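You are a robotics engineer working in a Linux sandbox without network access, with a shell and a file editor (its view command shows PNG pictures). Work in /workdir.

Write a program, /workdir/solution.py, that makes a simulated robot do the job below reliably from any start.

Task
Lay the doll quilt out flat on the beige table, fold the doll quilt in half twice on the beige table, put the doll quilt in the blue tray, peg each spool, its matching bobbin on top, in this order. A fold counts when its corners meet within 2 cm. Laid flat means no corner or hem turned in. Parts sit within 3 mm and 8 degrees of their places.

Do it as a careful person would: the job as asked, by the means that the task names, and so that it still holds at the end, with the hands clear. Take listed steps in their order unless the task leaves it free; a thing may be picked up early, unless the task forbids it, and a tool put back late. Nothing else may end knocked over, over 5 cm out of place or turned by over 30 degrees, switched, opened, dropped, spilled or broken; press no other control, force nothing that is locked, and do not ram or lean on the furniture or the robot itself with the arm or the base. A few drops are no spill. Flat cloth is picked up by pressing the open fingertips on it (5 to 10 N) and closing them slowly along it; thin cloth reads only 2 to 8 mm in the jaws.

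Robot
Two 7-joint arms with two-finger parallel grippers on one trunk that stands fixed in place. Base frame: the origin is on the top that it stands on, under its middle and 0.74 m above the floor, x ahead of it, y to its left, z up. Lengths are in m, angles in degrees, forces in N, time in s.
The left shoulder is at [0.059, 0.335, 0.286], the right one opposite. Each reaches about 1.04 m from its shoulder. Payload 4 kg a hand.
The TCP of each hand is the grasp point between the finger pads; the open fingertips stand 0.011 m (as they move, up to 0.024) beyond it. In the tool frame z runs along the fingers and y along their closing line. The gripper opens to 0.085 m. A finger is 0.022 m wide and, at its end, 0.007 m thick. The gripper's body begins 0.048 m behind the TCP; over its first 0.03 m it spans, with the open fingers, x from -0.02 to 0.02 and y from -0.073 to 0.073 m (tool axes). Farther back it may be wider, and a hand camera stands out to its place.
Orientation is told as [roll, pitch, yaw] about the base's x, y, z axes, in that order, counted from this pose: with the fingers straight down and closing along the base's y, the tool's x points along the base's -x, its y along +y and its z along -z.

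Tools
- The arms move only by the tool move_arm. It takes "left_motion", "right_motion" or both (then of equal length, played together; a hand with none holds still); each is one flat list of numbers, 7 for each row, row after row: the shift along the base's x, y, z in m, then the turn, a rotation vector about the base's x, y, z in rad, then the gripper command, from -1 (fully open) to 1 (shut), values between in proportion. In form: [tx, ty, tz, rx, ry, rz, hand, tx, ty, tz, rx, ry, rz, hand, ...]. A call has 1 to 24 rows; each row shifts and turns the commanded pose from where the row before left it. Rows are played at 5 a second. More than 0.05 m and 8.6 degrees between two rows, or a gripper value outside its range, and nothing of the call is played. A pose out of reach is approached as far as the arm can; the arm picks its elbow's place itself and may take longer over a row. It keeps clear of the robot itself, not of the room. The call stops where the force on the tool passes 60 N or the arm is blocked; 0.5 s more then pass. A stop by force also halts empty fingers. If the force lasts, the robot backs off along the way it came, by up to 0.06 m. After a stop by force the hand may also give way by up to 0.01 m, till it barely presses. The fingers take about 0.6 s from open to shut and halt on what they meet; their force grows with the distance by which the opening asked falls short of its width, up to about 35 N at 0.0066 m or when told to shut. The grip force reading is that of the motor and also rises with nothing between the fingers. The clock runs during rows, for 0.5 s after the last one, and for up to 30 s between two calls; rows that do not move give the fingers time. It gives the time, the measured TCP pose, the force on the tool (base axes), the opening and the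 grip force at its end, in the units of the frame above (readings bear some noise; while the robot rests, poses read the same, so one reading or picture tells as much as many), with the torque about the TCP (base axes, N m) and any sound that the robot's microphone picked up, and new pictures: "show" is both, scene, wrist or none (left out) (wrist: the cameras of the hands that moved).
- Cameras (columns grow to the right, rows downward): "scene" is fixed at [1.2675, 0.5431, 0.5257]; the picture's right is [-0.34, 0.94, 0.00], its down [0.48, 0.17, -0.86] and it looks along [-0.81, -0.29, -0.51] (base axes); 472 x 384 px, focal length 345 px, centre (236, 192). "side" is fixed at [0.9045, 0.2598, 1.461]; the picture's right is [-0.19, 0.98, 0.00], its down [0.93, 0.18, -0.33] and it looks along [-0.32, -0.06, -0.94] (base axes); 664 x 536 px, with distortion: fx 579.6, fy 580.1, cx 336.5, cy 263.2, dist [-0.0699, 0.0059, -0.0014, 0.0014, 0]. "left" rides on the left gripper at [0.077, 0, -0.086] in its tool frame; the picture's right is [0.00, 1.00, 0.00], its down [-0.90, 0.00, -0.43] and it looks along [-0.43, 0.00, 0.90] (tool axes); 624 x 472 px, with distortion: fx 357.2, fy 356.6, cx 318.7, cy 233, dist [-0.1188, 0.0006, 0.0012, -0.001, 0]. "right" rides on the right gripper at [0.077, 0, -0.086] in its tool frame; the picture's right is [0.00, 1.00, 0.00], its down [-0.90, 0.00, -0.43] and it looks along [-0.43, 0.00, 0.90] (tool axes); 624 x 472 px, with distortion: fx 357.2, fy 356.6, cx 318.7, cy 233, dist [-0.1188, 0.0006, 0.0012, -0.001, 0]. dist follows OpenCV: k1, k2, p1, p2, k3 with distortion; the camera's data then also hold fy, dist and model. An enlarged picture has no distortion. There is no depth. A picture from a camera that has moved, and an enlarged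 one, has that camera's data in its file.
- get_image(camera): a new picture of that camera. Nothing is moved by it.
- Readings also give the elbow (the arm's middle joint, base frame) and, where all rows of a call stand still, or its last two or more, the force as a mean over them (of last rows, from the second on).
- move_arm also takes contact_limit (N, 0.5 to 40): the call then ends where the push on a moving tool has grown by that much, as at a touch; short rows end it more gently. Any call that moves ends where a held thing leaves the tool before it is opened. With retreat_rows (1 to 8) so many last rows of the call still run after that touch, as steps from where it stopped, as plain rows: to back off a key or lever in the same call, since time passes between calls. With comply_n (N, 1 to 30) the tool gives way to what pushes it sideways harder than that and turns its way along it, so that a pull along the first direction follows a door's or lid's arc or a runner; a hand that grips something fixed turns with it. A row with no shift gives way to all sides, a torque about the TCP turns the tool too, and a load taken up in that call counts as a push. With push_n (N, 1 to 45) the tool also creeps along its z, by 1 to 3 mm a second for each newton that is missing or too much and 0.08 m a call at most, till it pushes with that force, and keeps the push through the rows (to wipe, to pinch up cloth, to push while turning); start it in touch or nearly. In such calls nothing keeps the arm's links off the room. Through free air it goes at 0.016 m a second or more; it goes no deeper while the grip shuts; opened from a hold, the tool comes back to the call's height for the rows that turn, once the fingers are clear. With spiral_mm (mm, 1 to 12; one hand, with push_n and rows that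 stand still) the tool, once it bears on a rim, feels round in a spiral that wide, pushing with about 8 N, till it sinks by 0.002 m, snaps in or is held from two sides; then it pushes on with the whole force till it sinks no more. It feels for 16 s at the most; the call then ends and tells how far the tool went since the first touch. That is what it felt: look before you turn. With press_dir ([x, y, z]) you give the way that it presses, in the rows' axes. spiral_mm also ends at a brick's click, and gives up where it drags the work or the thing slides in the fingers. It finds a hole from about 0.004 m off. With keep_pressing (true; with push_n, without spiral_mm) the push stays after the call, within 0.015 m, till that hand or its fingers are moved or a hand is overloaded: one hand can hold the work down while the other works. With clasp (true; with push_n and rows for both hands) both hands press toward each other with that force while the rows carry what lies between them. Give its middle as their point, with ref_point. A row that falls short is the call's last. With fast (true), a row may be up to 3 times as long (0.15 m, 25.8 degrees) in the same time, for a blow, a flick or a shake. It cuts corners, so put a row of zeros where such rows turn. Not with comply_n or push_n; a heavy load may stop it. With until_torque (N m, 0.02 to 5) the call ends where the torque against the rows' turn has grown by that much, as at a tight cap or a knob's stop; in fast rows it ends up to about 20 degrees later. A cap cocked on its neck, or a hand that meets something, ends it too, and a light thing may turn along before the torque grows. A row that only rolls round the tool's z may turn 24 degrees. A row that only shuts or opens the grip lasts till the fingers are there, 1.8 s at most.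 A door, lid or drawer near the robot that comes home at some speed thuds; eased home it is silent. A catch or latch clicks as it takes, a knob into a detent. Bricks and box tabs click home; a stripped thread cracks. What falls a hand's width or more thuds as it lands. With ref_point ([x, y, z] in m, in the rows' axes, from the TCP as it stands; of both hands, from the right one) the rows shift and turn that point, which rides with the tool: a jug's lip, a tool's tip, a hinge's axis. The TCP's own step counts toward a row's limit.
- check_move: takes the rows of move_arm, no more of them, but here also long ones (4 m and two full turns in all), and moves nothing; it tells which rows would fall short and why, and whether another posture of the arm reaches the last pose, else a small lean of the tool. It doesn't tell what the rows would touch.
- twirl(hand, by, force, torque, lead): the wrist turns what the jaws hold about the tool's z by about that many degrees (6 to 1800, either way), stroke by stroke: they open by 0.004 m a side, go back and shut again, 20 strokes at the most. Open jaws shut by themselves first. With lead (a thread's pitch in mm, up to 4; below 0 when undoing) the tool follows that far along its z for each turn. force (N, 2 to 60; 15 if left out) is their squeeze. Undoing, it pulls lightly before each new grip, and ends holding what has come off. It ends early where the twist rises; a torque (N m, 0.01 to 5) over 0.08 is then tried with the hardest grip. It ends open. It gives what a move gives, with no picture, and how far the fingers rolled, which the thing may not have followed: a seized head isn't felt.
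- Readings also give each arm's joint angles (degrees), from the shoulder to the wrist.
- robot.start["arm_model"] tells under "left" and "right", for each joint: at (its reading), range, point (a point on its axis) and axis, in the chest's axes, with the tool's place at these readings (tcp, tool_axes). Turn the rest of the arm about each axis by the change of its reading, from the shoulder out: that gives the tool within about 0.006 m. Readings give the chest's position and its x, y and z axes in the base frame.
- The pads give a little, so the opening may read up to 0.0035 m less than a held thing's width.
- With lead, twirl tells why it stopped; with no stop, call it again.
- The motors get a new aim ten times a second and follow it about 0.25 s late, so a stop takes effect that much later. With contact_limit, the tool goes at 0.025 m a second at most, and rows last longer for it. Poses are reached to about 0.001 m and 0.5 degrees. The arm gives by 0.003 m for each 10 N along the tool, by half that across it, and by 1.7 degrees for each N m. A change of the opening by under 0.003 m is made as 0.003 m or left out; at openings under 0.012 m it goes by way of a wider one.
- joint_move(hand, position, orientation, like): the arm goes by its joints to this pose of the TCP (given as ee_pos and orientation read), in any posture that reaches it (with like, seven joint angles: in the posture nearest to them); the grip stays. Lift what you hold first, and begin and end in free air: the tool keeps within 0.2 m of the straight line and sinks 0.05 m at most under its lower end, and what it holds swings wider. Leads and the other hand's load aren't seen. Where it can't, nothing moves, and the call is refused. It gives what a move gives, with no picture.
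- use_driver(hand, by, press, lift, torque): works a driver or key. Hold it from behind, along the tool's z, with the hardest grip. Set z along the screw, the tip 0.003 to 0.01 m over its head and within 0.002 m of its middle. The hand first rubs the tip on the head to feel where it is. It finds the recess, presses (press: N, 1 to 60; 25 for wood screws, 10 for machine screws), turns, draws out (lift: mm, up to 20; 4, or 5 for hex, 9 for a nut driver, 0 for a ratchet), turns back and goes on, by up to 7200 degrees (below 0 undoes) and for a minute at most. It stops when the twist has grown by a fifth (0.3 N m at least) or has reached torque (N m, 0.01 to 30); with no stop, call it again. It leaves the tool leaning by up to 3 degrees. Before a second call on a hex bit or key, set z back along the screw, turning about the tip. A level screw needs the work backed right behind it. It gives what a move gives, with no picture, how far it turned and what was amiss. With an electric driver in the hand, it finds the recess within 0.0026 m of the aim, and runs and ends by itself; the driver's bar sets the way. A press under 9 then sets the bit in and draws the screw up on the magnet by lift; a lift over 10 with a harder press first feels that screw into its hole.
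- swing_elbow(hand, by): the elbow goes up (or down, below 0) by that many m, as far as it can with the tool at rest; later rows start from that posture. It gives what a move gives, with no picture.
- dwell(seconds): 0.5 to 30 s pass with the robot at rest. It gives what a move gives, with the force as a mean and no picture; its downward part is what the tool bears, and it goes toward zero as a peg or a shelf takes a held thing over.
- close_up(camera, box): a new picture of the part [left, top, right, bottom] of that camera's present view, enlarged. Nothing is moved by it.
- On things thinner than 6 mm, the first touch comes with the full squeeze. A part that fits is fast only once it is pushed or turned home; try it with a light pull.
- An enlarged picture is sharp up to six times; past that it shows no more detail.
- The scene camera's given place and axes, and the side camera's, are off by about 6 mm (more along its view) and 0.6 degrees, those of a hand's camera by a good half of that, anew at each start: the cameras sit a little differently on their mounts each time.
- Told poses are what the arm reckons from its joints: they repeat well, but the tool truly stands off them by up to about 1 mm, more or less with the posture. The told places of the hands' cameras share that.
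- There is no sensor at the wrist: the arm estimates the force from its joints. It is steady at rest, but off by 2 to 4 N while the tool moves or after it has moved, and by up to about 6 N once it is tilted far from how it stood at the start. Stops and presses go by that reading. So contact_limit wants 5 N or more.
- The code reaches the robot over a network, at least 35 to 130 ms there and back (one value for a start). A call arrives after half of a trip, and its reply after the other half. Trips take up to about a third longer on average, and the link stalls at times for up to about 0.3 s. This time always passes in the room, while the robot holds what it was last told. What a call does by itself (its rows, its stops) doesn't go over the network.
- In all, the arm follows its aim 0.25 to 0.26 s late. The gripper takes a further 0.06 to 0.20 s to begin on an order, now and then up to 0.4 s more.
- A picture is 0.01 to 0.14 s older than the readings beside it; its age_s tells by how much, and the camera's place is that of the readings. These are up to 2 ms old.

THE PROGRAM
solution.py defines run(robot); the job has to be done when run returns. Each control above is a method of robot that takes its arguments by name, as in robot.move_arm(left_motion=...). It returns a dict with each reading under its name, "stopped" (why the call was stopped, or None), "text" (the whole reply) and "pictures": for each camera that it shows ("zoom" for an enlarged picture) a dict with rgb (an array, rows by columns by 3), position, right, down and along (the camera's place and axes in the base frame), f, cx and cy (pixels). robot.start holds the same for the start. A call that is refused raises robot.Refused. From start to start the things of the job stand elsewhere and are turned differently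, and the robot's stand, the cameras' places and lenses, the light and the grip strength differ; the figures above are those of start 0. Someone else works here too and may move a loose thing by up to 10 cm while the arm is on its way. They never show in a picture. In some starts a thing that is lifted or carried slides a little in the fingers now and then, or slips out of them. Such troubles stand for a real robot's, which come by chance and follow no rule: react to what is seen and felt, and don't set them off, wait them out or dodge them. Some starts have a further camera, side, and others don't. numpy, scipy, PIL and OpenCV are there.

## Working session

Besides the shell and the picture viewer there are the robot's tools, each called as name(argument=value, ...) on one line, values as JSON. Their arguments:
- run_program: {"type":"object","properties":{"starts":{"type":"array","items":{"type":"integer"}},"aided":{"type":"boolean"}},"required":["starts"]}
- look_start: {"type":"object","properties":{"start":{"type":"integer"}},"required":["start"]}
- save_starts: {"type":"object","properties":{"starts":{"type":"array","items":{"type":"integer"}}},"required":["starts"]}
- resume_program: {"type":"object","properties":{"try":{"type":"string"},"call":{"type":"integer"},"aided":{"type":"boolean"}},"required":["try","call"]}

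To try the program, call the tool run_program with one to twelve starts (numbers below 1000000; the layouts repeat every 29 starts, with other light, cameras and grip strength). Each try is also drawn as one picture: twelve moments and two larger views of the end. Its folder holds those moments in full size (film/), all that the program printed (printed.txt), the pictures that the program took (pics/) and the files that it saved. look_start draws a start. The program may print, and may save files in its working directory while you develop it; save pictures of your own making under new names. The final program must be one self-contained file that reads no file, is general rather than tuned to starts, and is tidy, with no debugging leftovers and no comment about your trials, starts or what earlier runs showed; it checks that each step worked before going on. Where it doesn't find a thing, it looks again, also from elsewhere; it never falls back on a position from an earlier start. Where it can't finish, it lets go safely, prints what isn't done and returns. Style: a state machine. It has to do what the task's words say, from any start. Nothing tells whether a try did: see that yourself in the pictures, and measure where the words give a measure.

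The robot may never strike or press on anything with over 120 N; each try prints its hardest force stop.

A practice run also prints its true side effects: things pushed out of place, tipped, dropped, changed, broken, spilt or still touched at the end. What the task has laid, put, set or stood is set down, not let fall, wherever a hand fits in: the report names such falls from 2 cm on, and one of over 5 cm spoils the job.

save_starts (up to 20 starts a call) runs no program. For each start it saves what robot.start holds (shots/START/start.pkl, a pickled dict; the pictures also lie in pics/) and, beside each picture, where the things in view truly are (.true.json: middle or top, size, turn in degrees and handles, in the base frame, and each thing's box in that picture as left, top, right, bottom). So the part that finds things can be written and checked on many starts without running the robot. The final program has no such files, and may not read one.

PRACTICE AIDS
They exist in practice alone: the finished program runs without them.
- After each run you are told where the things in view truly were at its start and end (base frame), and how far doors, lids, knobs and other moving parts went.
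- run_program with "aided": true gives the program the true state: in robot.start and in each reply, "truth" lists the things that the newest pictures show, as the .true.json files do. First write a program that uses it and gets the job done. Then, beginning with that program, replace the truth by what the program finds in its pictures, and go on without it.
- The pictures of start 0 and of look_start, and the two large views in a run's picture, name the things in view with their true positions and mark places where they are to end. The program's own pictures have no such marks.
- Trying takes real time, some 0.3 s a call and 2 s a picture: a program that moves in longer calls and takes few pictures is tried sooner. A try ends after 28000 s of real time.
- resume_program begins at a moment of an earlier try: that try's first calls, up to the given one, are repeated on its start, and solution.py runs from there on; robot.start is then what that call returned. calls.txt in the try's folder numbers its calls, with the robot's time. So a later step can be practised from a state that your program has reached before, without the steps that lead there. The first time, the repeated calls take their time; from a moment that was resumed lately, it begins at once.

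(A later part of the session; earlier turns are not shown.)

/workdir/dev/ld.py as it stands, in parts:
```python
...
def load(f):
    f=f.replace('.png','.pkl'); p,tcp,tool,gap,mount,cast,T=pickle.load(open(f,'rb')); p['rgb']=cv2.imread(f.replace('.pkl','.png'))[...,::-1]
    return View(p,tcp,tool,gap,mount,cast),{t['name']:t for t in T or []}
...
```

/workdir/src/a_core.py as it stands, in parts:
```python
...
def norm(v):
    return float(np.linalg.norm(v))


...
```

```bash
cd /workdir && cat dev/y1.py dev/dbg.py dev/r_all.py dev/r_p2.py dev/qm.py dev/fm.py dev/fl.sh dev/ld.py dev/sub.py
```

```text
EDGE_V = -0.476
FLAT = {23: '053_start23@79', 18: '053_start18@66'}
def uv(u, v): return u * U + v * V
def ruv(tag):
    C = np.array(T('doll quilt')['own_corners']); D = np.linalg.norm(C[:, None] - C[None], axis=-1); a = _S['job'].arms
    log('RUV %-8s' % tag, [(int(round(c[:2] @ U * 1000)), int(round(c[:2] @ V * 1000)), int(c[2] * 1000)) for c in C], 'all %.0f' % (D.max() * 1000), 'top %.0f' % (T('doll quilt')['top_z'] * 1000),
        'R', (a.pos('right')[:2] @ np.c_[U, V] * 1000).round().tolist(), round(a.pos('right')[2] * 1000), 'gap', a.gap('right'))
def mark(tag, arms): ruv(tag)
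def lane(self):
    return float((self.scene.tray.rim(0.01) @ U).max()) + QUILT_SIDE / 4 + 0.025
def fold_once(self, quilt):
    corners = quilt.corners
    left, right = corners[[0, 1]].mean(0), corners[[2, 3]].mean(0)
    direction = heading(left - right); span = norm(left - right) - 0.033
    pinches = {h: Pinch(way['p'][:2], direction, 0.0, 0.05) for h, way in pair((left + right) / 2, 0, direction, span).items()}
    log(self.feasible(pinches), pinches)
    self.pinch(pinches, quilt)
    middle, direction, span = self.held_pair()
    centre, forward, angle = uv(lane(self) - 0.03, EDGE_V + QUILT_SIDE / 2 + 0.02), -U, TABLE_YAW + 90
    def pr(*a):
        w = pair(*a)
        for h in HANDS: w[h]['yaw'] = a[2]
        return w
    self.carry([pr(middle, 0.05, direction, span), pr(middle - 0.04 * forward, 0.2, direction, span)]
               + [pr(centre + d * forward, z, angle, span) for d, z in ((-0.14, 0.20), (-0.11, 0.15), (0.0, 0.05), (0.04, 0.035))], step=0.03)
    self.release(HANDS, 0.05)
def slide(self, quilt, behind, overhang):
    arms, box = self.arms, quilt.box
    inward = box.axes[1]
    end = box.centre - inward * box.size[1] / 2
    spot = end + behind * inward
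    self.touch({'right': Pinch(spot, box.angle + 90, 0.0, FULL_GAP)}, quilt)
    goal = uv(lane(self), EDGE_V - overhang)
    turn = TABLE_YAW - box.angle
    shift = goal + behind * V - spot
    n = int(norm(shift) / 0.012) + 2
    arms.play({'right': [[*shift / n, 0, 0, 0, np.radians(turn) / n, -1]] * n}, push_n=5); ruv('slid')
    arms.go('right', dict(p=at(arms.pos('right'), 0.1)))
    return goal
def jaw(tip, lean, gap, toward=TABLE_YAW + 90, under=True):
    V = along(toward)
    """Way point with the lower fingertip (or the middle between the tips) at tip."""
    f = at(np.sin(np.radians(lean)) * V, -np.cos(np.radians(lean))); n = at(np.cos(np.radians(lean)) * V, np.sin(np.radians(lean)))
    return dict(p=tip - tip_reach(gap) * f + np.sign(lean) * gap / 2 * n * under, yaw=toward + 90, tilt=lean * V, gap=gap)
def take(self, u):
    arms = self.arms; lean = PAR.get('lean', 45)
    tip = lambda dv, z: at(uv(u, EDGE_V + dv), z)
    arms.go('right', jaw(tip(-0.055, 0.04), lean, FULL_GAP), jaw(tip(-0.05, 0.0), lean, FULL_GAP), jaw(tip(-0.03, -0.035), lean, FULL_GAP), jaw(tip(-0.005, -0.035), lean, FULL_GAP))
    ruv('under'); zoom('under', 'right', tip(-0.01, 0), 0.07)
    arms.go('right', jaw(tip(-0.005, 0.005), lean, FULL_GAP), jaw(tip(0.0, 0.012), lean, FULL_GAP), step=0.012)
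    ruv('raised'); zoom('raised', 'right', tip(-0.01, 0.01), 0.07)
    arms.go('right', *[jaw(tip(0.002, 0.012), lean, g) for g in (0.07, 0.055, 0.04, 0.028, 0.016, 0.008, 0, 0)])
    ruv('shut'); zoom('shut', 'right', tip(-0.01, 0.01), 0.07)
    return tip(0.002, 0.012)
def turn_half(self, start, end, last):
    arms = self.arms; lean = PAR.get('lean', 45); mid = (start + end) / 2; R = norm(end - start) / 2
    for phis in ((20, 40, 60), (80, 100), (120, 140), (160, 180)):
        arms.go('right', *[jaw(mid + (start - mid) * np.cos(np.radians(a)) + at((0, 0), PAR.get('high', 0.9) * R * np.sin(np.radians(a))), np.clip(90 - a, -last, lean), 0.0) for a in phis], step=0.025)
        ruv('phi%d' % phis[-1]); snap('phi', 0.2)
    zoom('end', 'right', end - at(0.04 * V, 0), 0.1)
    arms.set_gap(['right'], 0.04); ruv('open')
    p = arms.pos('right'); arms.go('right', dict(p=p + at(0.04 * V, 0.01)), dict(p=p + at(0.05 * V, 0.06)), step=0.015); ruv('out'); snap('out', 0.2)


def stow(self, start):
    arms, tray = self.arms, self.scene.tray; R = 0.142
    tail = start + at(R * V, -0.01)
    arms.go('right', *[jaw(tail + at(-R * np.cos(np.radians(a)) * V, R * np.sin(np.radians(a)) + 0.01 + a / 90 * 0.01), min(90 - a, 45), 0.0) for a in (20, 40, 60, 75)], jaw(tail + at(-0.02 * V, 0.22), 0, 0.0), step=0.03)
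    ruv('hang'); snap('hang', 0.2)
    square = (tray.angle - TABLE_YAW + 45) % 90 - 45; toward = TABLE_YAW + 180 + square; back = along(toward)
    tail = at(tray.centre + 0.088 * back, 0.004)
    way = lambda d, z, lean: jaw(tail + at(-d * back, z), lean, 0.0, toward)
    arms.go('right', jaw(at((arms.pos('right')[:2] + tray.centre) / 2, 0.22), 10, 0.0, toward - 45), way(0.02, 0.21, 30), step=0.035); ruv('over'); snap('over', 0.2)
    for part in (((0.015, 0.16, 30), (0.04, 0.135, 30), (0.08, 0.11, 35)), ((0.115, 0.075, 35), (0.135, 0.045, 35), (0.145, 0.028, 35))):
        arms.go('right', *[way(*w) for w in part], step=0.025); ruv('lay'); snap('lay', 0.2)
    arms.set_gap(['right'], 0.035); ruv('open')
    p = arms.pos('right'); arms.go('right', dict(p=p + at(-0.03 * back, 0.025)), dict(p=p + at(-0.04 * back, 0.08)), step=0.015); ruv('out'); snap('out', 0.2)
def run(robot):
    job, st = resume(robot, '062_start23@17'); cloth, arms = job.cloth, job.arms
    try:
        q = cloth.look()
        goal = slide(cloth, q, 0.08, 0.028)
        enter(State.STOW)
        start = take(cloth, goal @ U)
        stow(cloth, start)
        job.check_tray()
    except Exception: log(traceback.format_exc())


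import pickle, time, traceback
PAR = {}
_LOG = open('log.txt', 'w'); _S = dict(n=0, truth=None, t=0, t0=time.time(), hard=0, calls=0)
def log(*a): print('%6.1f' % _S['t'], *a, file=_LOG, flush=True)
def keep(view, hand):
    _S['n'] += 1; name = 'v%03d_%s' % (_S['n'], hand)
    pic = dict(view.picture); ok, png = cv2.imencode('.png', pic.pop('rgb')[..., ::-1]); open(name + '.png', 'wb').write(png.tobytes())
    pickle.dump((pic, view.tcp, view.tool, view.gap, view.mount, view.cast, _S['truth']), open(name + '.pkl', 'wb'))
    log('   pic', name)
def T(name):
    return (_S.get('all') or {}).get(name)
def true_top(key):
    t = T(key[0] + (' quilting spool' if key[1] == 'spool' else ' bobbin'))
    return t and (t['centre'][:2], t['foot_top_z'], t['tilt'])
def true_rect(name):
    t = T(name); return t and (t['centre'][:2], t['yaw'])
def true_over(self, part):
    if not _S.get('all'): return None
    s = T('peg stand'); t = true_top((part.colour, part.kind))
    pegs = peg_places(Rect(np.array(s['centre'][:2]), s['yaw'], STAND_SIZE))
    return min((np.round((np.array(t[0]) - p) * 1000, 1) for p in pegs), key=norm), t[1:]
def qtruth():
    q = T('doll quilt')
    if not q: return ''
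    C = np.array(q['own_corners']); D = np.linalg.norm(C[:, None] - C[None], axis=-1)
    uv = [(int(round(c[:2] @ U * 1000)), int(round(c[:2] @ V * 1000)), int(round(c[2] * 1000))) for c in C]
    pairs = min(max(D[0, 1], D[2, 3]), max(D[0, 3], D[1, 2]))
    return 'Q %s open %.2f top %.3f pair %.0f all %.0f' % (uv, q['lies_open'], q['top_z'], pairs * 1000, D.max() * 1000)
def mark(tag, arms):
    if _S.get('state') in (State.FOLD_ONCE, State.FOLD_TWICE, State.STOW) and T('doll quilt'): rel(tag)
    log('  ', tag, 'gaps', [arms.gap(h) for h in HANDS], 'Fz', [arms.read[h + '_ft_force'][2] for h in HANDS], qtruth())
def enter(state):
    a = _S['job'].arms; _S['state'] = state
    log('== %s  real %.0f calls %d' % (state.name, time.time() - _S['t0'], _S['calls']), 'j3', [a.joints(h)[2] for h in HANDS], 'elbow v %.3f' % (np.array(a.read['left_elbow'][:2]) @ V))
    job = _S['job']; q = job.scene.quilt
    pickle.dump((state.name, job.eyes.mounts, job.eyes.cast, {k: (vars(v) if hasattr(v, '__dict__') else v) for k, v in vars(job.scene).items() if k in ('tray', 'stand', 'board')},
                 {k: vars(v) for k, v in job.scene.parts.items()}, job.scene.pegged, job.cloth.area and vars(job.cloth.area), job.arms.grip), open('state_%03d.pkl' % _S['calls'], 'wb'))
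    if PAR.get('stop') and PAR['stop'](state): raise StopIteration
def show(q):
    if q is None: return log('quilt None')
    log('quilt area %.3f flat %s box %s %.1f' % (q.area / QUILT_SIDE**2, q.flat, np.round(q.box.size, 4), q.box.angle),
        'hem %.2f' % q.is_hem.mean(), qtruth())
    P = q.plan; im = np.ascontiguousarray(P.rgb[..., ::-1].clip(0, 255).astype(np.uint8))
    px = lambda p: tuple(np.round(P.pixel(p)).astype(int).tolist())
    for p in q.outline: cv2.circle(im, px(p), 0, (0, 0, 0), -1)
    for p in q.outline[q.is_hem]: cv2.circle(im, px(p), 1, (0, 255, 0), -1)
    for e in q.edges: cv2.line(im, px(e.points[0]), px(e.points[-1]), (255, 0, 0), 1)
    for c in (T('doll quilt') or {}).get('own_corners', []): cv2.drawMarker(im, px(np.array(c)), (0, 0, 255), 0, 9, 2)
    c = np.array(px(q.centre)).clip(260, im.shape[0] - 260)
    cv2.imwrite('q%03d.jpg' % _S['n'], im[c[1] - 260:c[1] + 260, c[0] - 260:c[0] + 260][::-1])
class Spy:
    def __init__(s, robot):
        s._r = robot; s.start = robot.start; s.Refused = robot.Refused; s.seen(robot.start)
    def seen(s, r):
        _S['t'] = r.get('time_s', _S['t'])
        if r.get('truth'):
            _S['truth'] = r['truth']; _S.setdefault('all', {}).update({t['name']: t for t in r['truth']})
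    def __getattr__(s, name):
        def call(**k):
            r = getattr(s._r, name)(**k); s.seen(r); _S['calls'] += 1
            if 'left_elbow' in r and np.array(r['left_elbow'][:2]) @ V > 0.225: log('   ELBOW v %.3f' % (np.array(r['left_elbow'][:2]) @ V), r['left_ee_pos'], r['left_joint angles'])
            if r.get('stopped') and 'as much as was asked' not in r['stopped'] or 0: log('   STOP', r['stopped'][:150])
            return r
        return call
def start_no():
    import os, re
    m = re.search(r'start(\d+)', os.getcwd()); return int(m.group(1)) if m else -1
def go(robot, state=None, setup=None):
    job = _S['job'] = Job(Spy(robot))
    try:
        if setup: setup(job)
        job.run(*([state] if state else []))
    except StopIteration: log('STOPPED by harness')
    except Exception: log(traceback.format_exc()); print(traceback.format_exc()[-600:])
    log('END real %.0f calls %d' % (time.time() - _S['t0'], _S['calls']), qtruth())
def restore(job, path):
    import glob
    name, mounts, cast, rects, parts, pegged, area, grip = pickle.load(open(glob.glob(path)[0], 'rb'))
    job.eyes.mounts, job.eyes.cast = mounts, cast
    for k, v in rects.items(): setattr(job.scene, k, v and Rect(**v))
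    job.scene.parts = {k: Part(**v) for k, v in parts.items()}; job.scene.pegged = pegged
    job.cloth.area = area and Rect(**area); job.arms.grip = grip; job.scene.seen_from = {k: 0.45 for k in rects}
    return State[name]
def corners():
    return np.array(T('doll quilt')['own_corners'])[:, :2]
def run_no():
    import os, re
    m = re.search(r'(\d+)_start', os.getcwd()); return int(m.group(1)) if m else -1
def snap(tag, half=0.16):
    job = _S['job']; r = job.robot._r; P = _S.get('scenecam') or _S.setdefault('scenecam', r.get_image(camera='scene')['pictures']['scene'])
    c = np.array(T("doll quilt")["centre"]); c[2] = min(job.arms.pos(h)[2] for h in HANDS); c[2] = max(c[2] / 2, 0.02)
    d = c - np.array(P['position']); z = d @ P['along']; x, y = P['cx'] + P['f'] * (d @ P['right']) / z, P['cy'] + P['f'] * (d @ P['down']) / z; w = P['f'] * half / z
    im = r.close_up(camera='scene', box=[int(x - w), int(y - w * 0.8), int(x + w), int(y + w * 0.8)])['pictures']['zoom']['rgb']
    _S['snaps'] = _S.get('snaps', 0) + 1; cv2.imwrite('s%02d_%s.jpg' % (_S['snaps'], tag), im[..., ::-1])
def rel(tag):
    a = _S['job'].arms; C = np.array(T('doll quilt')['own_corners']); L, R = a.pos('left'), a.pos('right')
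    s = unit((L - R)[:2]); f = -across(s); m = (L + R) / 2
    D = np.linalg.norm(C[:, None] - C[None], axis=-1).max()
    log('REL %-8s' % tag, [(int((c - m)[:2] @ f * 1000), int((c - m)[:2] @ s * 1000), int(c[2] * 1000)) for c in C], 'all %.0f' % (D * 1000), 'top %.0f' % (T('doll quilt')['top_z'] * 1000), 'gaps', a.gap('left'), a.gap('right'))
def zoom(tag, hand, p, half=0.03):
    job = _S['job']; v = _S.get('zv' + hand)
    if v is None or norm(v.tcp - job.arms.pos(hand)) > 0.01: v = _S['zv' + hand] = job.eyes.look(hand)
    c = v.pixels(np.array(p)); w = half / norm(p - v.origin) * v.focal[0]
    im = job.robot._r.close_up(camera=hand, box=[int(max(c[0] - w, 0)), int(max(c[1] - w * 0.75, 0)), int(min(c[0] + w, 623)), int(min(c[1] + w * 0.75, 471))])['pictures']['zoom']['rgb']
    _S['snaps'] = _S.get('snaps', 0) + 1; cv2.imwrite('s%02d_%s.jpg' % (_S['snaps'], tag), im[..., ::-1])
def resume(robot, name):
    job = _S['job'] = Job(Spy(robot)); _S['state'] = State.FOLD_TWICE
    run, call = name.split('@'); return job, restore(job, '/workdir/runs/%s/state_%03d.pkl' % (run, int(call)))
AFTER1 = {18: '053_start18@75', 23: '053_start23@88', 4: '053_start4@107', 5: '053_start5@107', 13: '053_start13@108', 7: '053_start7@125', 6: '053_start6@152', 3: '053_start3@155', 9: '053_start9@173'}

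def run(robot):
    TRIES.update({State.FLATTEN: 20, State.FOLD_ONCE: 2, State.FOLD_TWICE: 2, State.STOW: 2, State.PEG: 0})
    PAR.update(tol=0.03, o2=(0.003, 0.007)[start_no() % 2])
    go(robot)

def run(robot):
    TRIES.update({State.PEG: 10, State.CLEAR: 8})
    def flatten(self): return State.PEG
    Job.flatten = flatten
    go(robot)
import sys,glob,cv2,numpy as np
sys.path.insert(0,'/workdir/dev'); from mont import mont
# qm.py run cols size starts... : one row of quilt plans per start
run,cols,size=sys.argv[1],int(sys.argv[2]),int(sys.argv[3]); ims=[];lab=[]
for s in sys.argv[4:]:
    s,_,skip=s.partition(':'); fs=sorted(glob.glob('/workdir/runs/%s_start%s/q*.jpg'%(run,s)))[int(skip or 0):][:cols]
    ims+=[cv2.imread(f)[15:-15,15:-15] for f in fs]+[np.zeros((9,9,3),np.uint8)]*(cols-len(fs)); lab+=[s+' '+f[-7:-4] for f in fs]+['']*(cols-len(fs))
cv2.imwrite('/tmp/m.png',mont(ims,cols,size,size,lab))
import sys,glob,re,cv2,numpy as np
sys.path.insert(0,'/workdir/dev'); from mont import mont
# fm.py run size : plans after fold 2 and in the tray
run,size=sys.argv[1],int(sys.argv[2]); ims=[];lab=[]
for d in sorted(glob.glob('/workdir/runs/%s_start*'%run)):
    st=None
    for l in open(d+'/log.txt'):
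        m=re.search(r'== (\S+)',l); st=m.group(1) if m else st
        m=re.search(r'pic v(\d+)',l)
        if m: n=m.group(1)
        m=re.search(r'quilt area.*all (\d+)',l)
        if m and st in sys.argv[3:]:
            ims.append(cv2.imread(d+'/q%s.jpg'%n)[130:-130,130:-130]); lab.append('%s %s %s'%(d.split('start')[1],st[:2],m.group(1)))
cv2.imwrite('/tmp/m.png',mont(ims,6,size,size,lab))
#!/bin/bash
# compact story of each try of a run number
for d in /workdir/runs/$1_*; do echo -n "$(basename $d): "; python3 - $d/log.txt <<'PY'
import sys,re
out=[]
for l in open(sys.argv[1]):
    m=re.search(r'quilt area (\S+) flat (\S+) box \[(\S+)\s+(\S+)\s*\].*pair (\d+) all (\d+)',l) or re.search(r'quilt area (\S+) flat (\S+) box \[(\S+)\s+(\S+)\s*\]',l)
    if m:
        out.append(m.group(1)[:4].lstrip('0')+('F' if m.group(2)=='True' else ''))
        if st in('FOLD_TWICE','STOW','CHECK_TRAY'): out.append('[%.0fx%.0f %s]'%(float(m.group(3))*1e3,float(m.group(4))*1e3,m.group(5 if st=='FOLD_TWICE' else 6) if m.lastindex>4 else ''))
    m=re.search(r'== (\S+).*calls (\d+)',l)
    if m:
        if m.group(1)!='FLATTEN' and (not out or m.group(1)!=st): out.append(m.group(1)+'@'+m.group(2))
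        st=m.group(1)
    m=re.search(r'SPREAD (\S+) (\S+)',l)
    if m: out.append('L(%s,%s)'%(m.group(1).lstrip('0'),m.group(2)))
    if 'DRAPE' in l: out.append('D')
    if 'SMOOTH' in l: out.append('S')
    if 'WIPE' in l: out.append('W')
    if 'MISHAP' in l: out.append('<%s>'%l.split('MISHAP')[1].strip()[:60])
    if 'Traceback' in l: out.append('CRASH')
    if 'ELBOW' in l: out.append('ELBOW')
    if 'END' in l: out.append(l.split('Q')[0].strip())
print(' '.join(out))
PY
done
import pickle,glob,sys,time
PAR={}
def log(*a): pass
def true_rect(*a): pass
def keep(*a): pass
for f in sorted(glob.glob('/workdir/src/*.py')): exec(compile(open(f).read(),f,'exec'))
def load(f):
    f=f.replace('.png','.pkl'); p,tcp,tool,gap,mount,cast,T=pickle.load(open(f,'rb')); p['rgb']=cv2.imread(f.replace('.pkl','.png'))[...,::-1]
    return View(p,tcp,tool,gap,mount,cast),{t['name']:t for t in T or []}
sys.path.insert(0,'/workdir/dev')
from mont import mont
def sub(f,a,b,n=1):
    f='/workdir/src/'+f if '/' not in f else f
    s=open(f).read(); assert a in s,(f,a); open(f,'w').write(s.replace(a,b) if n==0 else s.replace(a,b,n))
```

View /workdir/start0/pics/000_side.png

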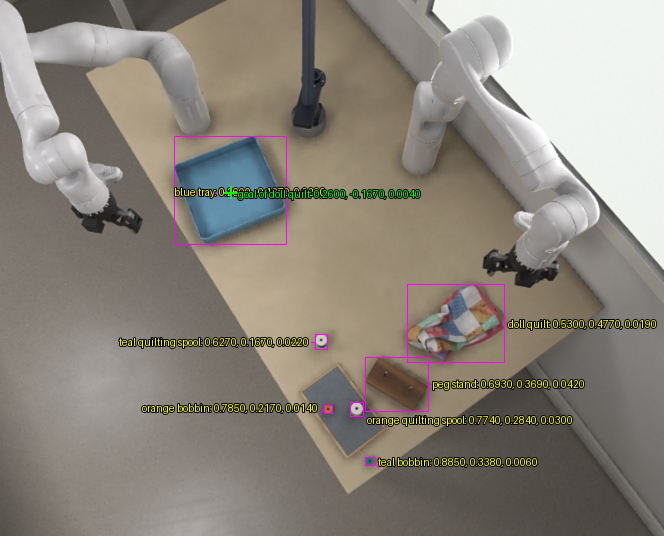

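```bash
cd /workdir && ls runs | tail -8; ls runs/063_start23 runs/062_start23 runs/061_start23 | head -120; cat runs/061_start23/log.txt | cut -c1-260 | head -40
```

```text
056_start23
057_start23
058_start23
059_start23
060_start23
061_start23
062_start23
063_start23
runs/061_start23:
calls.txt
film
film.png
log.txt
pics
printed.txt
q001.jpg
q004.jpg
s01_under.jpg
solution.py
state_011.pkl
state_020.pkl
v001_right.pkl
v001_right.png
v002_left.pkl
v002_left.png
v003_right.pkl
v003_right.png
v004_right.pkl
v004_right.png
v005_right.pkl
v005_right.png
v006_right.pkl
v006_right.png

runs/062_start23:
calls.txt
film
film.png
log.txt
pics
printed.txt
q001.jpg
q007.jpg
s01_under.jpg
s02_raised.jpg
s03_shut.jpg
s04_phi.jpg
s05_phi.jpg
s06_phi.jpg
s07_phi.jpg
s08_end.jpg
s09_out.jpg
solution.py
state_017.pkl
v001_right.pkl
v001_right.png
v002_right.pkl
v002_right.png
v003_right.pkl
v003_right.png
v004_right.pkl
v004_right.png
v005_right.pkl
v005_right.png
v006_right.pkl
v006_right.png
v007_right.pkl
v007_right.png

runs/063_start23:
calls.txt
film
film.png
log.txt
pics
printed.txt
q001.jpg
q006.jpg
s01_under.jpg
s02_raised.jpg
s03_shut.jpg
s04_hang.jpg
s05_over.jpg
s06_lay.jpg
s07_lay.jpg
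s08_out.jpg
solution.py
state_008.pkl
v001_right.pkl
v001_right.png
v002_right.pkl
v002_right.png
v003_right.pkl
v003_right.png
v004_right.pkl
v004_right.png
v005_right.pkl
v005_right.png
v006_left.pkl
v006_left.png
 154.2 mount right [0.0035 0.0008 0.0027]
 154.2    pic v001_right
 154.2 quilt area 0.967 flat True box [0.3315 0.3373] 45.4 hem 0.99 Q [(274, -304, 2), (604, -313, 1), (603, 22, 6), (272, 22, 1)] open 0.97 top 0.013 pair 331 all 471
 154.2 True {'left': Pinch(xy=array([0.30312065, 0.31451095]), yaw=135.76950500970483, lean=np.float64(-6.0), width=0.05, shift=(0.0, 0.0)), 'right': Pinch(xy=array([0.51720316, 0.10610299]), yaw=135.76950500970483, lean=np.float64(0.0), width=0.05, shift=(0.0
 160.0    pic v002_left
 160.0 drift [0.0024 0.0002] 0.02
 160.0    pic v003_right
 160.0 drift [ 0.0016 -0.0014] 0.04
 162.8 RUV touch    [(274, -304, 2), (604, -313, 1), (603, 22, 6), (272, 22, 1)] all 471 top 13 R [441.0, -293.0] 22 gap 0.05
 166.4 RUV closed   [(296, -308, 2), (589, -312, 1), (587, 24, 5), (292, 21, 1)] all 446 top 22 R [442.0, -293.0] 26 gap 0.002
 171.3 RUV carried  [(419, -441, 1), (421, -444, 1), (424, -111, 5), (408, -112, 1)] all 333 top 27 R [272.0, -426.0] 31 gap 0.002
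 175.3 RUV released [(419, -441, 1), (421, -444, 1), (424, -112, 5), (410, -113, 1)] all 332 top 17 R [272.0, -436.0] 201 gap 0.05
 175.3 == FOLD_TWICE  real 405 calls 11 j3 [-9.3, 21.2] elbow v 0.132
 181.6    pic v004_right
 181.6 quilt area 0.481 flat False box [0.1656 0.3371] 45.1 hem 0.67 Q [(419, -441, 1), (421, -444, 1), (424, -112, 5), (410, -113, 1)] open 0.49 top 0.017 pair 15 all 332
 186.3    pic v005_right
 186.3 drift [ 0.0006 -0.0022] 0.02
 189.4 RUV touch    [(419, -441, 1), (422, -445, 1), (424, -112, 5), (410, -113, 1)] all 333 top 17 R [343.0, -374.0] 13 gap 0.0853
 191.0 RUV slid     [(418, -484, -6), (421, -487, -8), (427, -157, 6), (413, -154, 1)] all 333 top 17 R [342.0, -420.0] 12 gap 0.0853
 192.1 == FOLD_TWICE  real 449 calls 20 j3 [27.1, 16.1] elbow v 0.095
 196.2 RUV under    [(418, -484, -6), (421, -487, -8), (427, -157, 6), (413, -154, 1)] all 333 top 17 R [342.0, -447.0] 3 gap 0.0853
 196.2    pic v006_right
 198.5    STOP stopped in row 5 (right hand): the arm was blocked (hand on something outside); the commanded pose is now the measured one
 198.5 Traceback (most recent call last):
  File "solution.py", line 1983, in run
    start = take(cloth, goal @ U)
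  File "solution.py", line 1963, in take
    arms.go('right', jaw(tip(-0.005, 0.005), lean, FULL_GAP), jaw(tip(0.0, 0.012), lean, FULL_GAP), step=0.012)
    ~~~~~~~^^^^^^^^^^^^^^^^^^^^^^^^^^^^^^^^^^^^^^^^^^^^^^^^^^^^^^^^^^^^^^^^^^^^^^^^^^^^^^^^^^^^^^^^^^^^^^^^^^^^
  File "solution.py", line 254, in go
    return self.move({hand: ways}, **options)
           ~~~~~~~~~^^^^^^^^^^^^^^^^^^^^^^^^^
  File "solution.py", line 246, in move
    stopped = self.play(rows, **options)
  File "solution.py", line 214, in play
    raise Mishap(self.read["stopped"])
<run_path>.Mishap: stopped in row 5 (right hand): the arm was blocked (hand on something outside); the commanded pose is now the measured one
```

```bash
cd /workdir && for d in runs/053_start*; do echo $d; awk '/== FOLD_ONCE/{p=1} /== STOW/{p=0} /== FLATTEN/{p=0} p' $d/log.txt | grep -E "REL|drift|quilt area" | head -7 | cut -c1-200; done
```

```text
runs/053_start0
 486.8 drift [-0.0026  0.0006] 0.04
 486.8 drift [-0.0004 -0.0004] 0.03
 489.9 REL touch    [(167, 163, 1), (164, -159, 1), (-168, -172, 4), (-156, 159, 19)] all 475 top 19 gaps 0.0504 0.0504
 497.3 REL closed   [(147, 169, 1), (144, -163, 1), (-148, -173, 3), (-138, 158, 20)] all 453 top 20 gaps 0.0021 0.0021
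 502.4 REL carried  [(147, 167, 1), (146, -162, 1), (144, -174, 1), (144, 162, 1)] all 342 top 24 gaps 0.0021 0.0021
 506.8 REL released [(148, 167, 1), (146, -162, 1), (144, -174, 1), (144, 163, 1)] all 342 top 17 gaps 0.05 0.0508
 510.2 quilt area 0.491 flat False box [0.3433 0.1662] 45.0 hem 0.67 Q [(590, -289, 1), (260, -290, 1), (248, -288, 1), (585, -286, 1)] open 0.50 top 0.017 pair 12 all 342
runs/053_start1
 398.3 drift [-0.0016  0.0008] 0.04
 398.3 drift [0.0008 0.0004] 0.02
 401.1 REL touch    [(161, 165, 10), (162, -158, 18), (-163, -166, 7), (-152, 159, 20)] all 465 top 20 gaps 0.0505 0.0502
 409.0 REL closed   [(146, 167, 9), (142, -159, 19), (-144, -167, 8), (-134, 160, 20)] all 443 top 25 gaps 0.0023 0.0023
 414.0 REL carried  [(145, 167, 11), (147, -158, 19), (144, -170, 1), (130, 148, 1)] all 338 top 22 gaps 0.0023 0.0023
 418.2 REL released [(145, 166, 11), (148, -159, 19), (144, -170, 1), (130, 147, 1)] all 337 top 19 gaps 0.0502 0.0502
 421.6 quilt area 0.493 flat False box [0.344  0.1667] 44.1 hem 0.67 Q [(584, -286, 11), (258, -291, 19), (247, -286, 1), (565, -271, 1)] open 0.49 top 0.019 pair 26 all 337
runs/053_start13
 199.5 drift [0.0012 0.0016] 0.03
 199.5 drift [0.0004 0.0014] 0.02
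 202.2 REL touch    [(165, 163, 4), (164, -164, 1), (-166, -171, 1), (-166, 154, 13)] all 472 top 13 gaps 0.0503 0.05
 206.8 REL closed   [(146, 168, 1), (146, -165, 1), (-147, -173, 1), (-145, 156, 13)] all 451 top 24 gaps 0.002 0.002
 211.6 REL carried  [(149, 166, 1), (149, -165, 1), (145, -173, 2), (147, 159, 1)] all 339 top 24 gaps 0.002 0.002
 215.9 REL released [(149, 166, 1), (149, -165, 1), (146, -172, 2), (147, 158, 1)] all 339 top 14 gaps 0.05 0.0508
 219.5 quilt area 0.493 flat False box [0.3405 0.1675] 45.7 hem 0.67 Q [(588, -291, 1), (257, -293, 1), (249, -290, 2), (581, -289, 1)] open 0.50 top 0.014 pair 9 all 339
runs/053_start18
 135.1 drift [0.0008 0.0006] 0.02
 135.1 drift [0.0006 0.0006] 0.02
 137.9 REL touch    [(167, -161, 3), (166, 162, 9), (-164, 164, 2), (-165, -171, 1)] all 471 top 9 gaps 0.0504 0.0504
 145.7 REL closed   [(145, -167, 3), (148, 165, 9), (-147, 166, 2), (-146, -170, 1)] all 447 top 18 gaps 0.0024 0.0024
 150.4 REL carried  [(149, -167, 5), (149, 165, 10), (146, 167, 1), (148, -168, 1)] all 336 top 22 gaps 0.0024 0.0024
 154.5 REL released [(149, -167, 5), (149, 165, 10), (146, 167, 1), (148, -168, 1)] all 336 top 14 gaps 0.05 0.05
 157.8 quilt area 0.493 flat False box [0.3388 0.1669] 44.7 hem 0.68 Q [(254, -292, 5), (587, -291, 10), (588, -288, 1), (252, -291, 1)] open 0.50 top 0.014 pair 10 all 336
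runs/053_start2
runs/053_start23
 156.3 drift [0.0026 0.0014] 0.02
 156.3 drift [0.0014 0.0006] 0.02
 159.7 REL touch    [(162, -166, 2), (170, 162, 1), (-164, 162, 6), (-163, -169, 1)] all 471 top 12 gaps 0.0503 0.05
 167.1 REL closed   [(143, -170, 2), (151, 164, 1), (-145, 164, 6), (-146, -169, 1)] all 448 top 18 gaps 0.0031 0.0024
 171.9 REL carried  [(145, -169, 4), (151, 165, 1), (147, 165, 1), (145, -169, 1)] all 336 top 23 gaps 0.002 0.0024
 176.3 REL released [(145, -168, 4), (151, 164, 1), (147, 165, 1), (145, -170, 1)] all 336 top 12 gaps 0.0507 0.0503
 179.8 quilt area 0.489 flat False box [0.3358 0.1692] 45.2 hem 0.67 Q [(268, -288, 4), (602, -292, 1), (602, -288, 1), (267, -288, 1)] open 0.49 top 0.012 pair 4 all 336
runs/053_start3
 276.9 drift [-0.0006 -0.0028] 0.03
 276.9 drift [-0.0006 -0.0004] 0.02
 279.9 REL touch    [(-167, 169, 1), (-168, -169, 1), (165, -166, 7), (170, 164, 1)] all 476 top 7 gaps 0.0506 0.0499
 283.4 REL closed   [(-147, 169, 1), (-148, -169, 1), (146, -168, 7), (149, 166, 1)] all 449 top 17 gaps 0.0019 0.0019
 288.3 REL carried  [(147, 169, 1), (148, -169, 2), (148, -168, 8), (151, 166, 1)] all 339 top 24 gaps 0.0019 0.0019
 291.9 REL released [(147, 169, 1), (148, -169, 2), (148, -167, 8), (152, 165, 1)] all 339 top 13 gaps 0.0506 0.0496
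 295.8 quilt area 0.504 flat False box [0.3435 0.1682] 45.6 hem 0.67 Q [(591, -288, 1), (252, -291, 2), (254, -291, 8), (588, -293, 1)] open 0.50 top 0.013 pair 6 all 339
runs/053_start4
 211.6 drift [-0.0014 -0.0036] 0.12
 211.6 drift [ 0.0004 -0.0016] 0.03
 214.6 REL touch    [(163, 165, 4), (-165, 164, 1), (-166, -161, 7), (163, -171, 1)] all 470 top 10 gaps 0.0503 0.0503
 218.1 REL closed   [(146, 164, 4), (-146, 167, 1), (-148, -168, 4), (145, -173, 1)] all 450 top 17 gaps 0.0019 0.0019
 223.1 REL carried  [(151, 163, 4), (147, 165, 2), (144, -169, 1), (148, -173, 1)] all 339 top 23 gaps 0.0019 0.0019
 226.6 REL released [(151, 163, 4), (148, 166, 2), (144, -169, 1), (148, -172, 1)] all 339 top 16 gaps 0.0496 0.0507
 233.5 quilt area 0.490 flat False box [0.3415 0.1672] 45.4 hem 0.67 Q [(585, -293, 4), (588, -289, 2), (252, -288, 1), (249, -291, 1)] open 0.50 top 0.016 pair 5 all 339
runs/053_start5
 203.4 drift [0.0014 0.0008] 0.02
 203.4 drift [ 0.0008 -0.0004] 0.01
 206.3 REL touch    [(165, -165, 1), (158, 167, 5), (-161, 163, 5), (-169, -165, 1)] all 467 top 14 gaps 0.0503 0.0503
 213.9 REL closed   [(145, -167, 1), (141, 165, 5), (-147, 167, 5), (-150, -167, 1)] all 444 top 18 gaps 0.0024 0.0024
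 218.9 REL carried  [(148, -166, 2), (145, 165, 5), (149, 162, 1), (147, -167, 1)] all 333 top 24 gaps 0.0024 0.0024
 223.1 REL released [(149, -166, 2), (145, 166, 5), (149, 163, 1), (148, -166, 1)] all 333 top 14 gaps 0.05 0.0496
 226.6 quilt area 0.491 flat False box [0.3385 0.1668] 45.0 hem 0.67 Q [(255, -291, 2), (587, -287, 5), (584, -291, 1), (254, -291, 1)] open 0.50 top 0.014 pair 6 all 333
runs/053_start6
 306.4 drift [-0.0014 -0.0012] 0.07
 306.4 drift [-0.0012  0.0014] 0.03
 310.0 REL touch    [(161, 162, 6), (164, -169, 1), (-165, -161, 1), (-165, 163, 1)] all 469 top 9 gaps 0.0505 0.0505
 317.6 REL closed   [(144, 164, 6), (147, -168, 1), (-147, -163, 1), (-145, 164, 1)] all 443 top 23 gaps 0.0019 0.0034
 322.2 REL carried  [(144, 166, 11), (152, -164, 1), (144, -166, 1), (145, 163, 9)] all 333 top 23 gaps 0.0019 0.0019
 326.3 REL released [(145, 165, 11), (152, -165, 1), (145, -167, 1), (145, 162, 9)] all 333 top 15 gaps 0.0505 0.0505
 330.4 quilt area 0.494 flat False box [0.3379 0.1689] 45.8 hem 0.67 Q [(588, -285, 11), (257, -295, 1), (255, -288, 1), (585, -286, 9)] open 0.49 top 0.015 pair 7 all 333
runs/053_start7
 255.7 drift [ 0.0014 -0.0026] 0.09
 255.7 drift [0.0006 0.0004] 0.02
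 259.4 REL touch    [(-165, 164, 4), (-160, -170, 1), (166, -167, 8), (167, 162, 1)] all 469 top 8 gaps 0.0505 0.0505
 266.6 REL closed   [(-143, 167, 4), (-143, -168, 1), (149, -169, 8), (147, 165, 1)] all 446 top 21 gaps 0.004 0.0025
 271.7 REL carried  [(141, 172, 1), (150, -164, 4), (149, -169, 6), (144, 166, 1)] all 342 top 25 gaps 0.0025 0.0025
 276.1 REL released [(141, 171, 1), (149, -165, 4), (148, -170, 6), (146, 165, 1)] all 342 top 17 gaps 0.05 0.05
 279.6 quilt area 0.487 flat False box [0.3405 0.1649] 45.2 hem 0.67 Q [(609, -284, 1), (272, -292, 4), (267, -291, 6), (603, -288, 1)] open 0.50 top 0.017 pair 7 all 342
runs/053_start9
 346.7 drift [-0.0032 -0.0014] 0.06
 346.7 drift [ 0.0002 -0.0016] 0.03
 349.3 REL touch    [(-163, 159, 1), (159, 164, 2), (166, -165, 1), (-163, -166, 1)] all 464 top 7 gaps 0.0504 0.0504
 361.1 REL closed   [(-139, 167, 1), (144, 166, 2), (148, -165, 1), (-146, -164, 1)] all 441 top 21 gaps 0.0048 0.002
 365.6 REL carried  [(133, 172, 5), (139, 168, 6), (151, -163, 1), (145, -160, 1)] all 336 top 23 gaps 0.002 0.002
 370.0 REL released [(137, 169, 4), (143, 165, 5), (150, -163, 1), (145, -160, 1)] all 333 top 20 gaps 0.0504 0.0504
 374.1 quilt area 0.483 flat False box [0.3403 0.1653] 43.9 hem 0.66 Q [(586, -279, 4), (582, -285, 5), (253, -293, 1), (256, -287, 1)] open 0.50 top 0.020 pair 7 all 333
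```

```bash
cd /workdir && cat > dev/t_mv.py <<'E'
import pickle,glob,sys,numpy as np,os
for d in sorted(glob.glob('runs/0[345]*_start*')):
    fs=sorted(glob.glob(d+'/v*.pkl'))
    if len(fs)<8: continue
    last={}; ev=[]
    for f in fs:
        T=pickle.load(open(f,'rb'))[-1] or []
        for t in T:
            n=t['name']
            if 'quilt' == n.split()[-1] or 'table' in n: continue
            c=np.array(t['centre'][:2])
            if n in last and np.linalg.norm(c-last[n])>0.015: ev.append('%s %s %.0f'%(f[-14:-10].strip('/_'),n,1000*np.linalg.norm(c-last[n])))
            last[n]=c
    if ev: print(d[5:], len(fs), ev[:6])
E
python3 dev/t_mv.py | cut -c1-230 | tail -50; cat runs/053_start0/printed.txt | head; ls shots | wc -l
```

```text
lay the quilt out flat: stopped in row 3 (left hand): the held thing left the tool; the commanded pose is now the measured one
Not done: peg the spools and bobbins; see that the spools and bobbins sit on their pegs
32Traceback (most recent call last):
  File "/workdir/dev/t_mv.py", line 11, in <module>
    c=np.array(t['centre'][:2])
               ~^^^^^^^^^^
KeyError: 'centre'
```

```bash
cd /workdir && python3 - <<'E'
import json,glob,numpy as np
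U=np.array([1,1])/2**.5;V=np.array([-1,1])/2**.5
for s in range(29):
    T={}
    for f in glob.glob('shots/%d/**/*.true.json'%s,recursive=True):
        j=json.load(open(f)); j=j if isinstance(j,list) else j.get('things',j)
        for t in j: T[t['name']]=t
    if not T: print(s,'none'); continue
    t=T.get('blue tray'); o=[]
    if t:
        c=np.array(t['centre'][:2]); a=np.radians(t['yaw']-45); h=0.1225*(abs(np.cos(a))+abs(np.sin(a)))
        o.append('tray u%.3f v%.3f a%4.0f maxu %.3f'%(c@U,c@V,(t['yaw']-45+45)%90-45,c@U+h))
    for n in T:
        if 'spool' in n or 'bobbin' in n or 'stand' in n:
            c=np.array(T[n]['centre'][:2]); o.append('%s(%.2f,%.2f)'%(n[0]+n.split()[-1][:2],c@U,c@V))
    print(s,' '.join(o))
E
```

```text
0 tray u0.066 v-0.302 a -10 maxu 0.208 pst(0.75,-0.23) tsp(0.56,-0.33) tbo(0.86,-0.39) osp(0.75,-0.35) obo(0.71,-0.40)
1 tray u0.021 v-0.291 a -10 maxu 0.162 pst(0.71,-0.23) tsp(0.87,-0.43) tbo(0.63,-0.36) osp(0.74,-0.35) obo(0.70,-0.41)
2 tray u0.051 v-0.283 a -23 maxu 0.212 pst(0.76,-0.23) tsp(0.86,-0.40) tbo(0.62,-0.28) osp(0.75,-0.36) obo(0.70,-0.41)
3 tray u0.089 v-0.290 a   2 maxu 0.216 pst(0.71,-0.26) tsp(0.65,-0.39) tbo(0.86,-0.26) osp(0.75,-0.35) obo(0.71,-0.41)
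4 tray u0.047 v-0.270 a  -2 maxu 0.173 pst(0.70,-0.23) tsp(0.80,-0.39) tbo(0.48,-0.41) osp(0.75,-0.34) obo(0.71,-0.40)
5 tray u0.079 v-0.301 a   0 maxu 0.202 pst(0.71,-0.26) tsp(0.64,-0.37) tbo(0.80,-0.13) osp(0.75,-0.35) obo(0.71,-0.40)
6 tray u0.032 v-0.291 a  14 maxu 0.180 pst(0.71,-0.21) tsp(0.82,-0.25) tbo(0.53,-0.17) osp(0.76,-0.35) obo(0.71,-0.40)
7 tray u0.093 v-0.243 a  15 maxu 0.243 pst(0.71,-0.24) tsp(0.70,-0.46) tbo(0.81,-0.14) osp(0.76,-0.35) obo(0.71,-0.40)
8 tray u0.057 v-0.264 a  -4 maxu 0.187 pst(0.70,-0.22) tsp(0.65,-0.38) tbo(0.50,-0.40) osp(0.76,-0.34) obo(0.72,-0.39)
9 tray u0.057 v-0.242 a  32 maxu 0.225 pst(0.69,-0.21) tsp(0.67,-0.39) tbo(0.71,-0.32) osp(0.76,-0.34) obo(0.72,-0.40)
10 tray u0.032 v-0.250 a  -5 maxu 0.165 pst(0.69,-0.21) tsp(0.65,-0.39) tbo(0.68,-0.33) osp(0.75,-0.35) obo(0.70,-0.40)
11 tray u0.076 v-0.260 a  21 maxu 0.235 pst(0.72,-0.23) tsp(0.53,-0.19) tbo(0.87,-0.38) osp(0.76,-0.35) obo(0.71,-0.40)
12 tray u0.064 v-0.234 a -16 maxu 0.216 pst(0.73,-0.25) tsp(0.64,-0.37) tbo(0.81,-0.46) osp(0.76,-0.35) obo(0.71,-0.40)
13 tray u0.042 v-0.250 a -21 maxu 0.200 pst(0.72,-0.23) tsp(0.86,-0.23) tbo(0.66,-0.42) osp(0.75,-0.35) obo(0.71,-0.40)
14 tray u0.022 v-0.275 a  -7 maxu 0.158 pst(0.75,-0.21) tsp(0.87,-0.26) tbo(0.50,-0.23) osp(0.76,-0.35) obo(0.71,-0.40)
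15 tray u0.021 v-0.239 a  -1 maxu 0.146 pst(0.75,-0.23) tsp(0.71,-0.33) tbo(0.54,-0.41) osp(0.76,-0.35) obo(0.72,-0.41)
16 tray u0.021 v-0.286 a  17 maxu 0.173 pst(0.72,-0.24) tsp(0.83,-0.46) tbo(0.67,-0.33) osp(0.76,-0.35) obo(0.71,-0.40)
17 tray u0.088 v-0.308 a  10 maxu 0.230 pst(0.70,-0.22) tsp(0.82,-0.25) tbo(0.87,-0.38) osp(0.76,-0.35) obo(0.71,-0.40)
18 tray u0.031 v-0.303 a  -6 maxu 0.166 pst(0.74,-0.23) tsp(0.81,-0.30) tbo(0.65,-0.42) osp(0.75,-0.35) obo(0.71,-0.40)
19 tray u0.057 v-0.280 a  24 maxu 0.218 pst(0.75,-0.25) tsp(0.67,-0.40) tbo(0.69,-0.32) osp(0.77,-0.35) obo(0.73,-0.40)
20 tray u0.059 v-0.241 a   3 maxu 0.187 pst(0.73,-0.25) tsp(0.88,-0.40) tbo(0.77,-0.17) osp(0.76,-0.35) obo(0.71,-0.40)
21 tray u0.091 v-0.300 a  16 maxu 0.242 pst(0.72,-0.23) tsp(0.65,-0.45) tbo(0.50,-0.36) osp(0.76,-0.35) obo(0.71,-0.40)
22 tray u0.042 v-0.295 a -19 maxu 0.197 pst(0.69,-0.22) tsp(0.85,-0.42) tbo(0.69,-0.34) osp(0.76,-0.35) obo(0.71,-0.40)
23 tray u0.079 v-0.280 a -17 maxu 0.232 pst(0.73,-0.23) tsp(0.50,-0.17) tbo(0.65,-0.43) osp(0.77,-0.34) obo(0.73,-0.39)
24 tray u0.040 v-0.245 a  12 maxu 0.185 pst(0.74,-0.23) tsp(0.58,-0.21) tbo(0.63,-0.38) osp(0.75,-0.34) obo(0.71,-0.39)
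25 tray u0.065 v-0.240 a  -7 maxu 0.202 pst(0.74,-0.21) tsp(0.50,-0.43) tbo(0.59,-0.41) osp(0.77,-0.34) obo(0.73,-0.40)
26 tray u0.040 v-0.249 a   3 maxu 0.168 pst(0.70,-0.26) tsp(0.84,-0.25) tbo(0.85,-0.31) osp(0.76,-0.35) obo(0.71,-0.40)
27 tray u0.085 v-0.288 a -11 maxu 0.228 pst(0.74,-0.26) tsp(0.59,-0.24) tbo(0.54,-0.23) osp(0.75,-0.35) obo(0.70,-0.41)
28 tray u0.024 v-0.287 a  -4 maxu 0.155 pst(0.75,-0.22) tsp(0.87,-0.25) tbo(0.69,-0.32) osp(0.76,-0.35) obo(0.71,-0.40)
```

```bash
cd /workdir && sed -i "s/if 'quilt' == n.split()\[-1\] or 'table' in n: continue/if 'quilt' == n.split()[-1] or 'table' in n or 'centre' not in t: continue/" dev/t_mv.py && python3 dev/t_mv.py | cut -c1-200 | tail -40; grep -il "moved\|someone" runs/0*/printed.txt runs/0*/calls.txt | head; grep -h "has moved\|left the tool\|isn't where\|isn't under" runs/0*/printed.txt | cut -c1-120 | sort | uniq -c | sort -rn | head
```

```text
047_start0 40 ['v00 teal quilting spool 81', 'v01 teal quilting spool 525', 'v01 orange quilting spool 153', 'v01 orange quilting spool 64', 'v01 orange bobbin 192', 'v01 orange bobbin 51']
047_start13 20 ['v00 orange quilting spool 185', 'v00 orange quilting spool 52', 'v01 orange bobbin 218', 'v01 orange bobbin 50', 'v01 teal quilting spool 164', 'v01 teal quilting spool 61']
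047_start18 31 ['v00 orange quilting spool 188', 'v00 orange quilting spool 50', 'v01 orange bobbin 221', 'v01 orange bobbin 48', 'v01 teal quilting spool 410', 'v02 teal quilting spool 301']
047_start21 42 ['v00 peg stand 53', 'v00 teal quilting spool 709', 'v01 teal bobbin 611', 'v01 orange quilting spool 193', 'v01 orange quilting spool 30', 'v01 orange quilting spool 46']
047_start23 45 ['v00 teal quilting spool 492', 'v01 orange quilting spool 193', 'v01 orange quilting spool 53', 'v01 orange bobbin 216', 'v01 orange bobbin 131', 'v02 orange bobbin 117']
047_start8 41 ['v00 teal bobbin 699', 'v01 orange quilting spool 219', 'v01 orange quilting spool 60', 'v01 orange bobbin 237', 'v01 orange bobbin 51', 'v02 teal quilting spool 48']
048_start1 23 ['v00 orange quilting spool 67', 'v01 orange quilting spool 201', 'v01 orange quilting spool 68', 'v01 orange bobbin 227', 'v01 orange bobbin 46', 'v01 teal quilting spool 274']
048_start3 20 ['v00 orange quilting spool 171', 'v00 orange quilting spool 50', 'v01 orange bobbin 198', 'v01 orange bobbin 48', 'v01 teal quilting spool 187', 'v01 teal quilting spool 68']
048_start4 22 ['v00 orange quilting spool 201', 'v00 orange quilting spool 30', 'v00 orange quilting spool 30', 'v01 orange quilting spool 57', 'v01 orange bobbin 219', 'v01 orange bobbin 46']
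048_start5 20 ['v00 orange quilting spool 177', 'v00 orange quilting spool 57', 'v01 orange bobbin 195', 'v01 orange bobbin 47', 'v01 teal quilting spool 170', 'v01 teal quilting spool 68']
049_start0 31 ['v00 teal quilting spool 112', 'v01 orange quilting spool 156', 'v01 orange quilting spool 61', 'v01 orange bobbin 196', 'v01 orange bobbin 50', 'v02 teal quilting spool 81']
049_start2 27 ['v00 teal bobbin 88', 'v01 orange quilting spool 165', 'v01 orange quilting spool 50', 'v01 orange bobbin 208', 'v01 orange bobbin 49', 'v02 teal quilting spool 240']
049_start21 105 ['v00 teal quilting spool 115', 'v01 teal bobbin 374', 'v01 orange quilting spool 193', 'v01 orange quilting spool 50', 'v01 orange bobbin 223', 'v01 orange bobbin 47']
049_start23 31 ['v00 teal quilting spool 249', 'v01 orange quilting spool 193', 'v01 orange quilting spool 53', 'v01 orange bobbin 214', 'v01 orange bobbin 48', 'v02 teal quilting spool 145']
049_start7 24 ['v00 orange quilting spool 174', 'v00 orange quilting spool 48', 'v01 orange bobbin 198', 'v01 orange bobbin 47', 'v01 teal quilting spool 228', 'v01 teal quilting spool 45']
049_start8 27 ['v00 teal bobbin 343', 'v01 orange quilting spool 220', 'v01 orange quilting spool 63', 'v01 orange bobbin 234', 'v01 orange bobbin 49', 'v02 teal quilting spool 205']
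053_start0 59 ['v00 teal quilting spool 113']
053_start2 65 ['v00 teal bobbin 88']
053_start23 28 ['v00 teal quilting spool 248']
053_start4 33 ['v00 teal bobbin 190']
053_start6 41 ['v00 teal bobbin 148']
runs/028_start11/printed.txt
runs/028_start4/printed.txt
runs/047_start8/printed.txt
      9 peg the spools and bobbins: the teal spool isn't under the hand
      8 lay the quilt out flat: the quilt has moved
      3 peg the spools and bobbins: the teal spool isn't where it was
      3 lay the quilt out flat: stopped in row 3 (left hand): the held thing left the tool; the commanded pose is now the measur
      1 peg the spools and bobbins: the orange spool isn't under the hand
      1 lay the quilt out flat: stopped in row 4 (right hand): the held thing left the tool; the commanded pose is now the measu
      1 lay the quilt out flat: stopped in row 3 (right hand): the held thing left the tool; the commanded pose is now the measu
      1 fold the quilt in half again: stopped in row 3 (right hand): the held thing left the tool; the commanded pose is now the
      1 clear the work area: the teal spool isn't under the hand
      1 [over] t=14.2 real=62 stop=stopped in row 10 (left hand): the held thing left the tool; the commanded pose is now the me
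```

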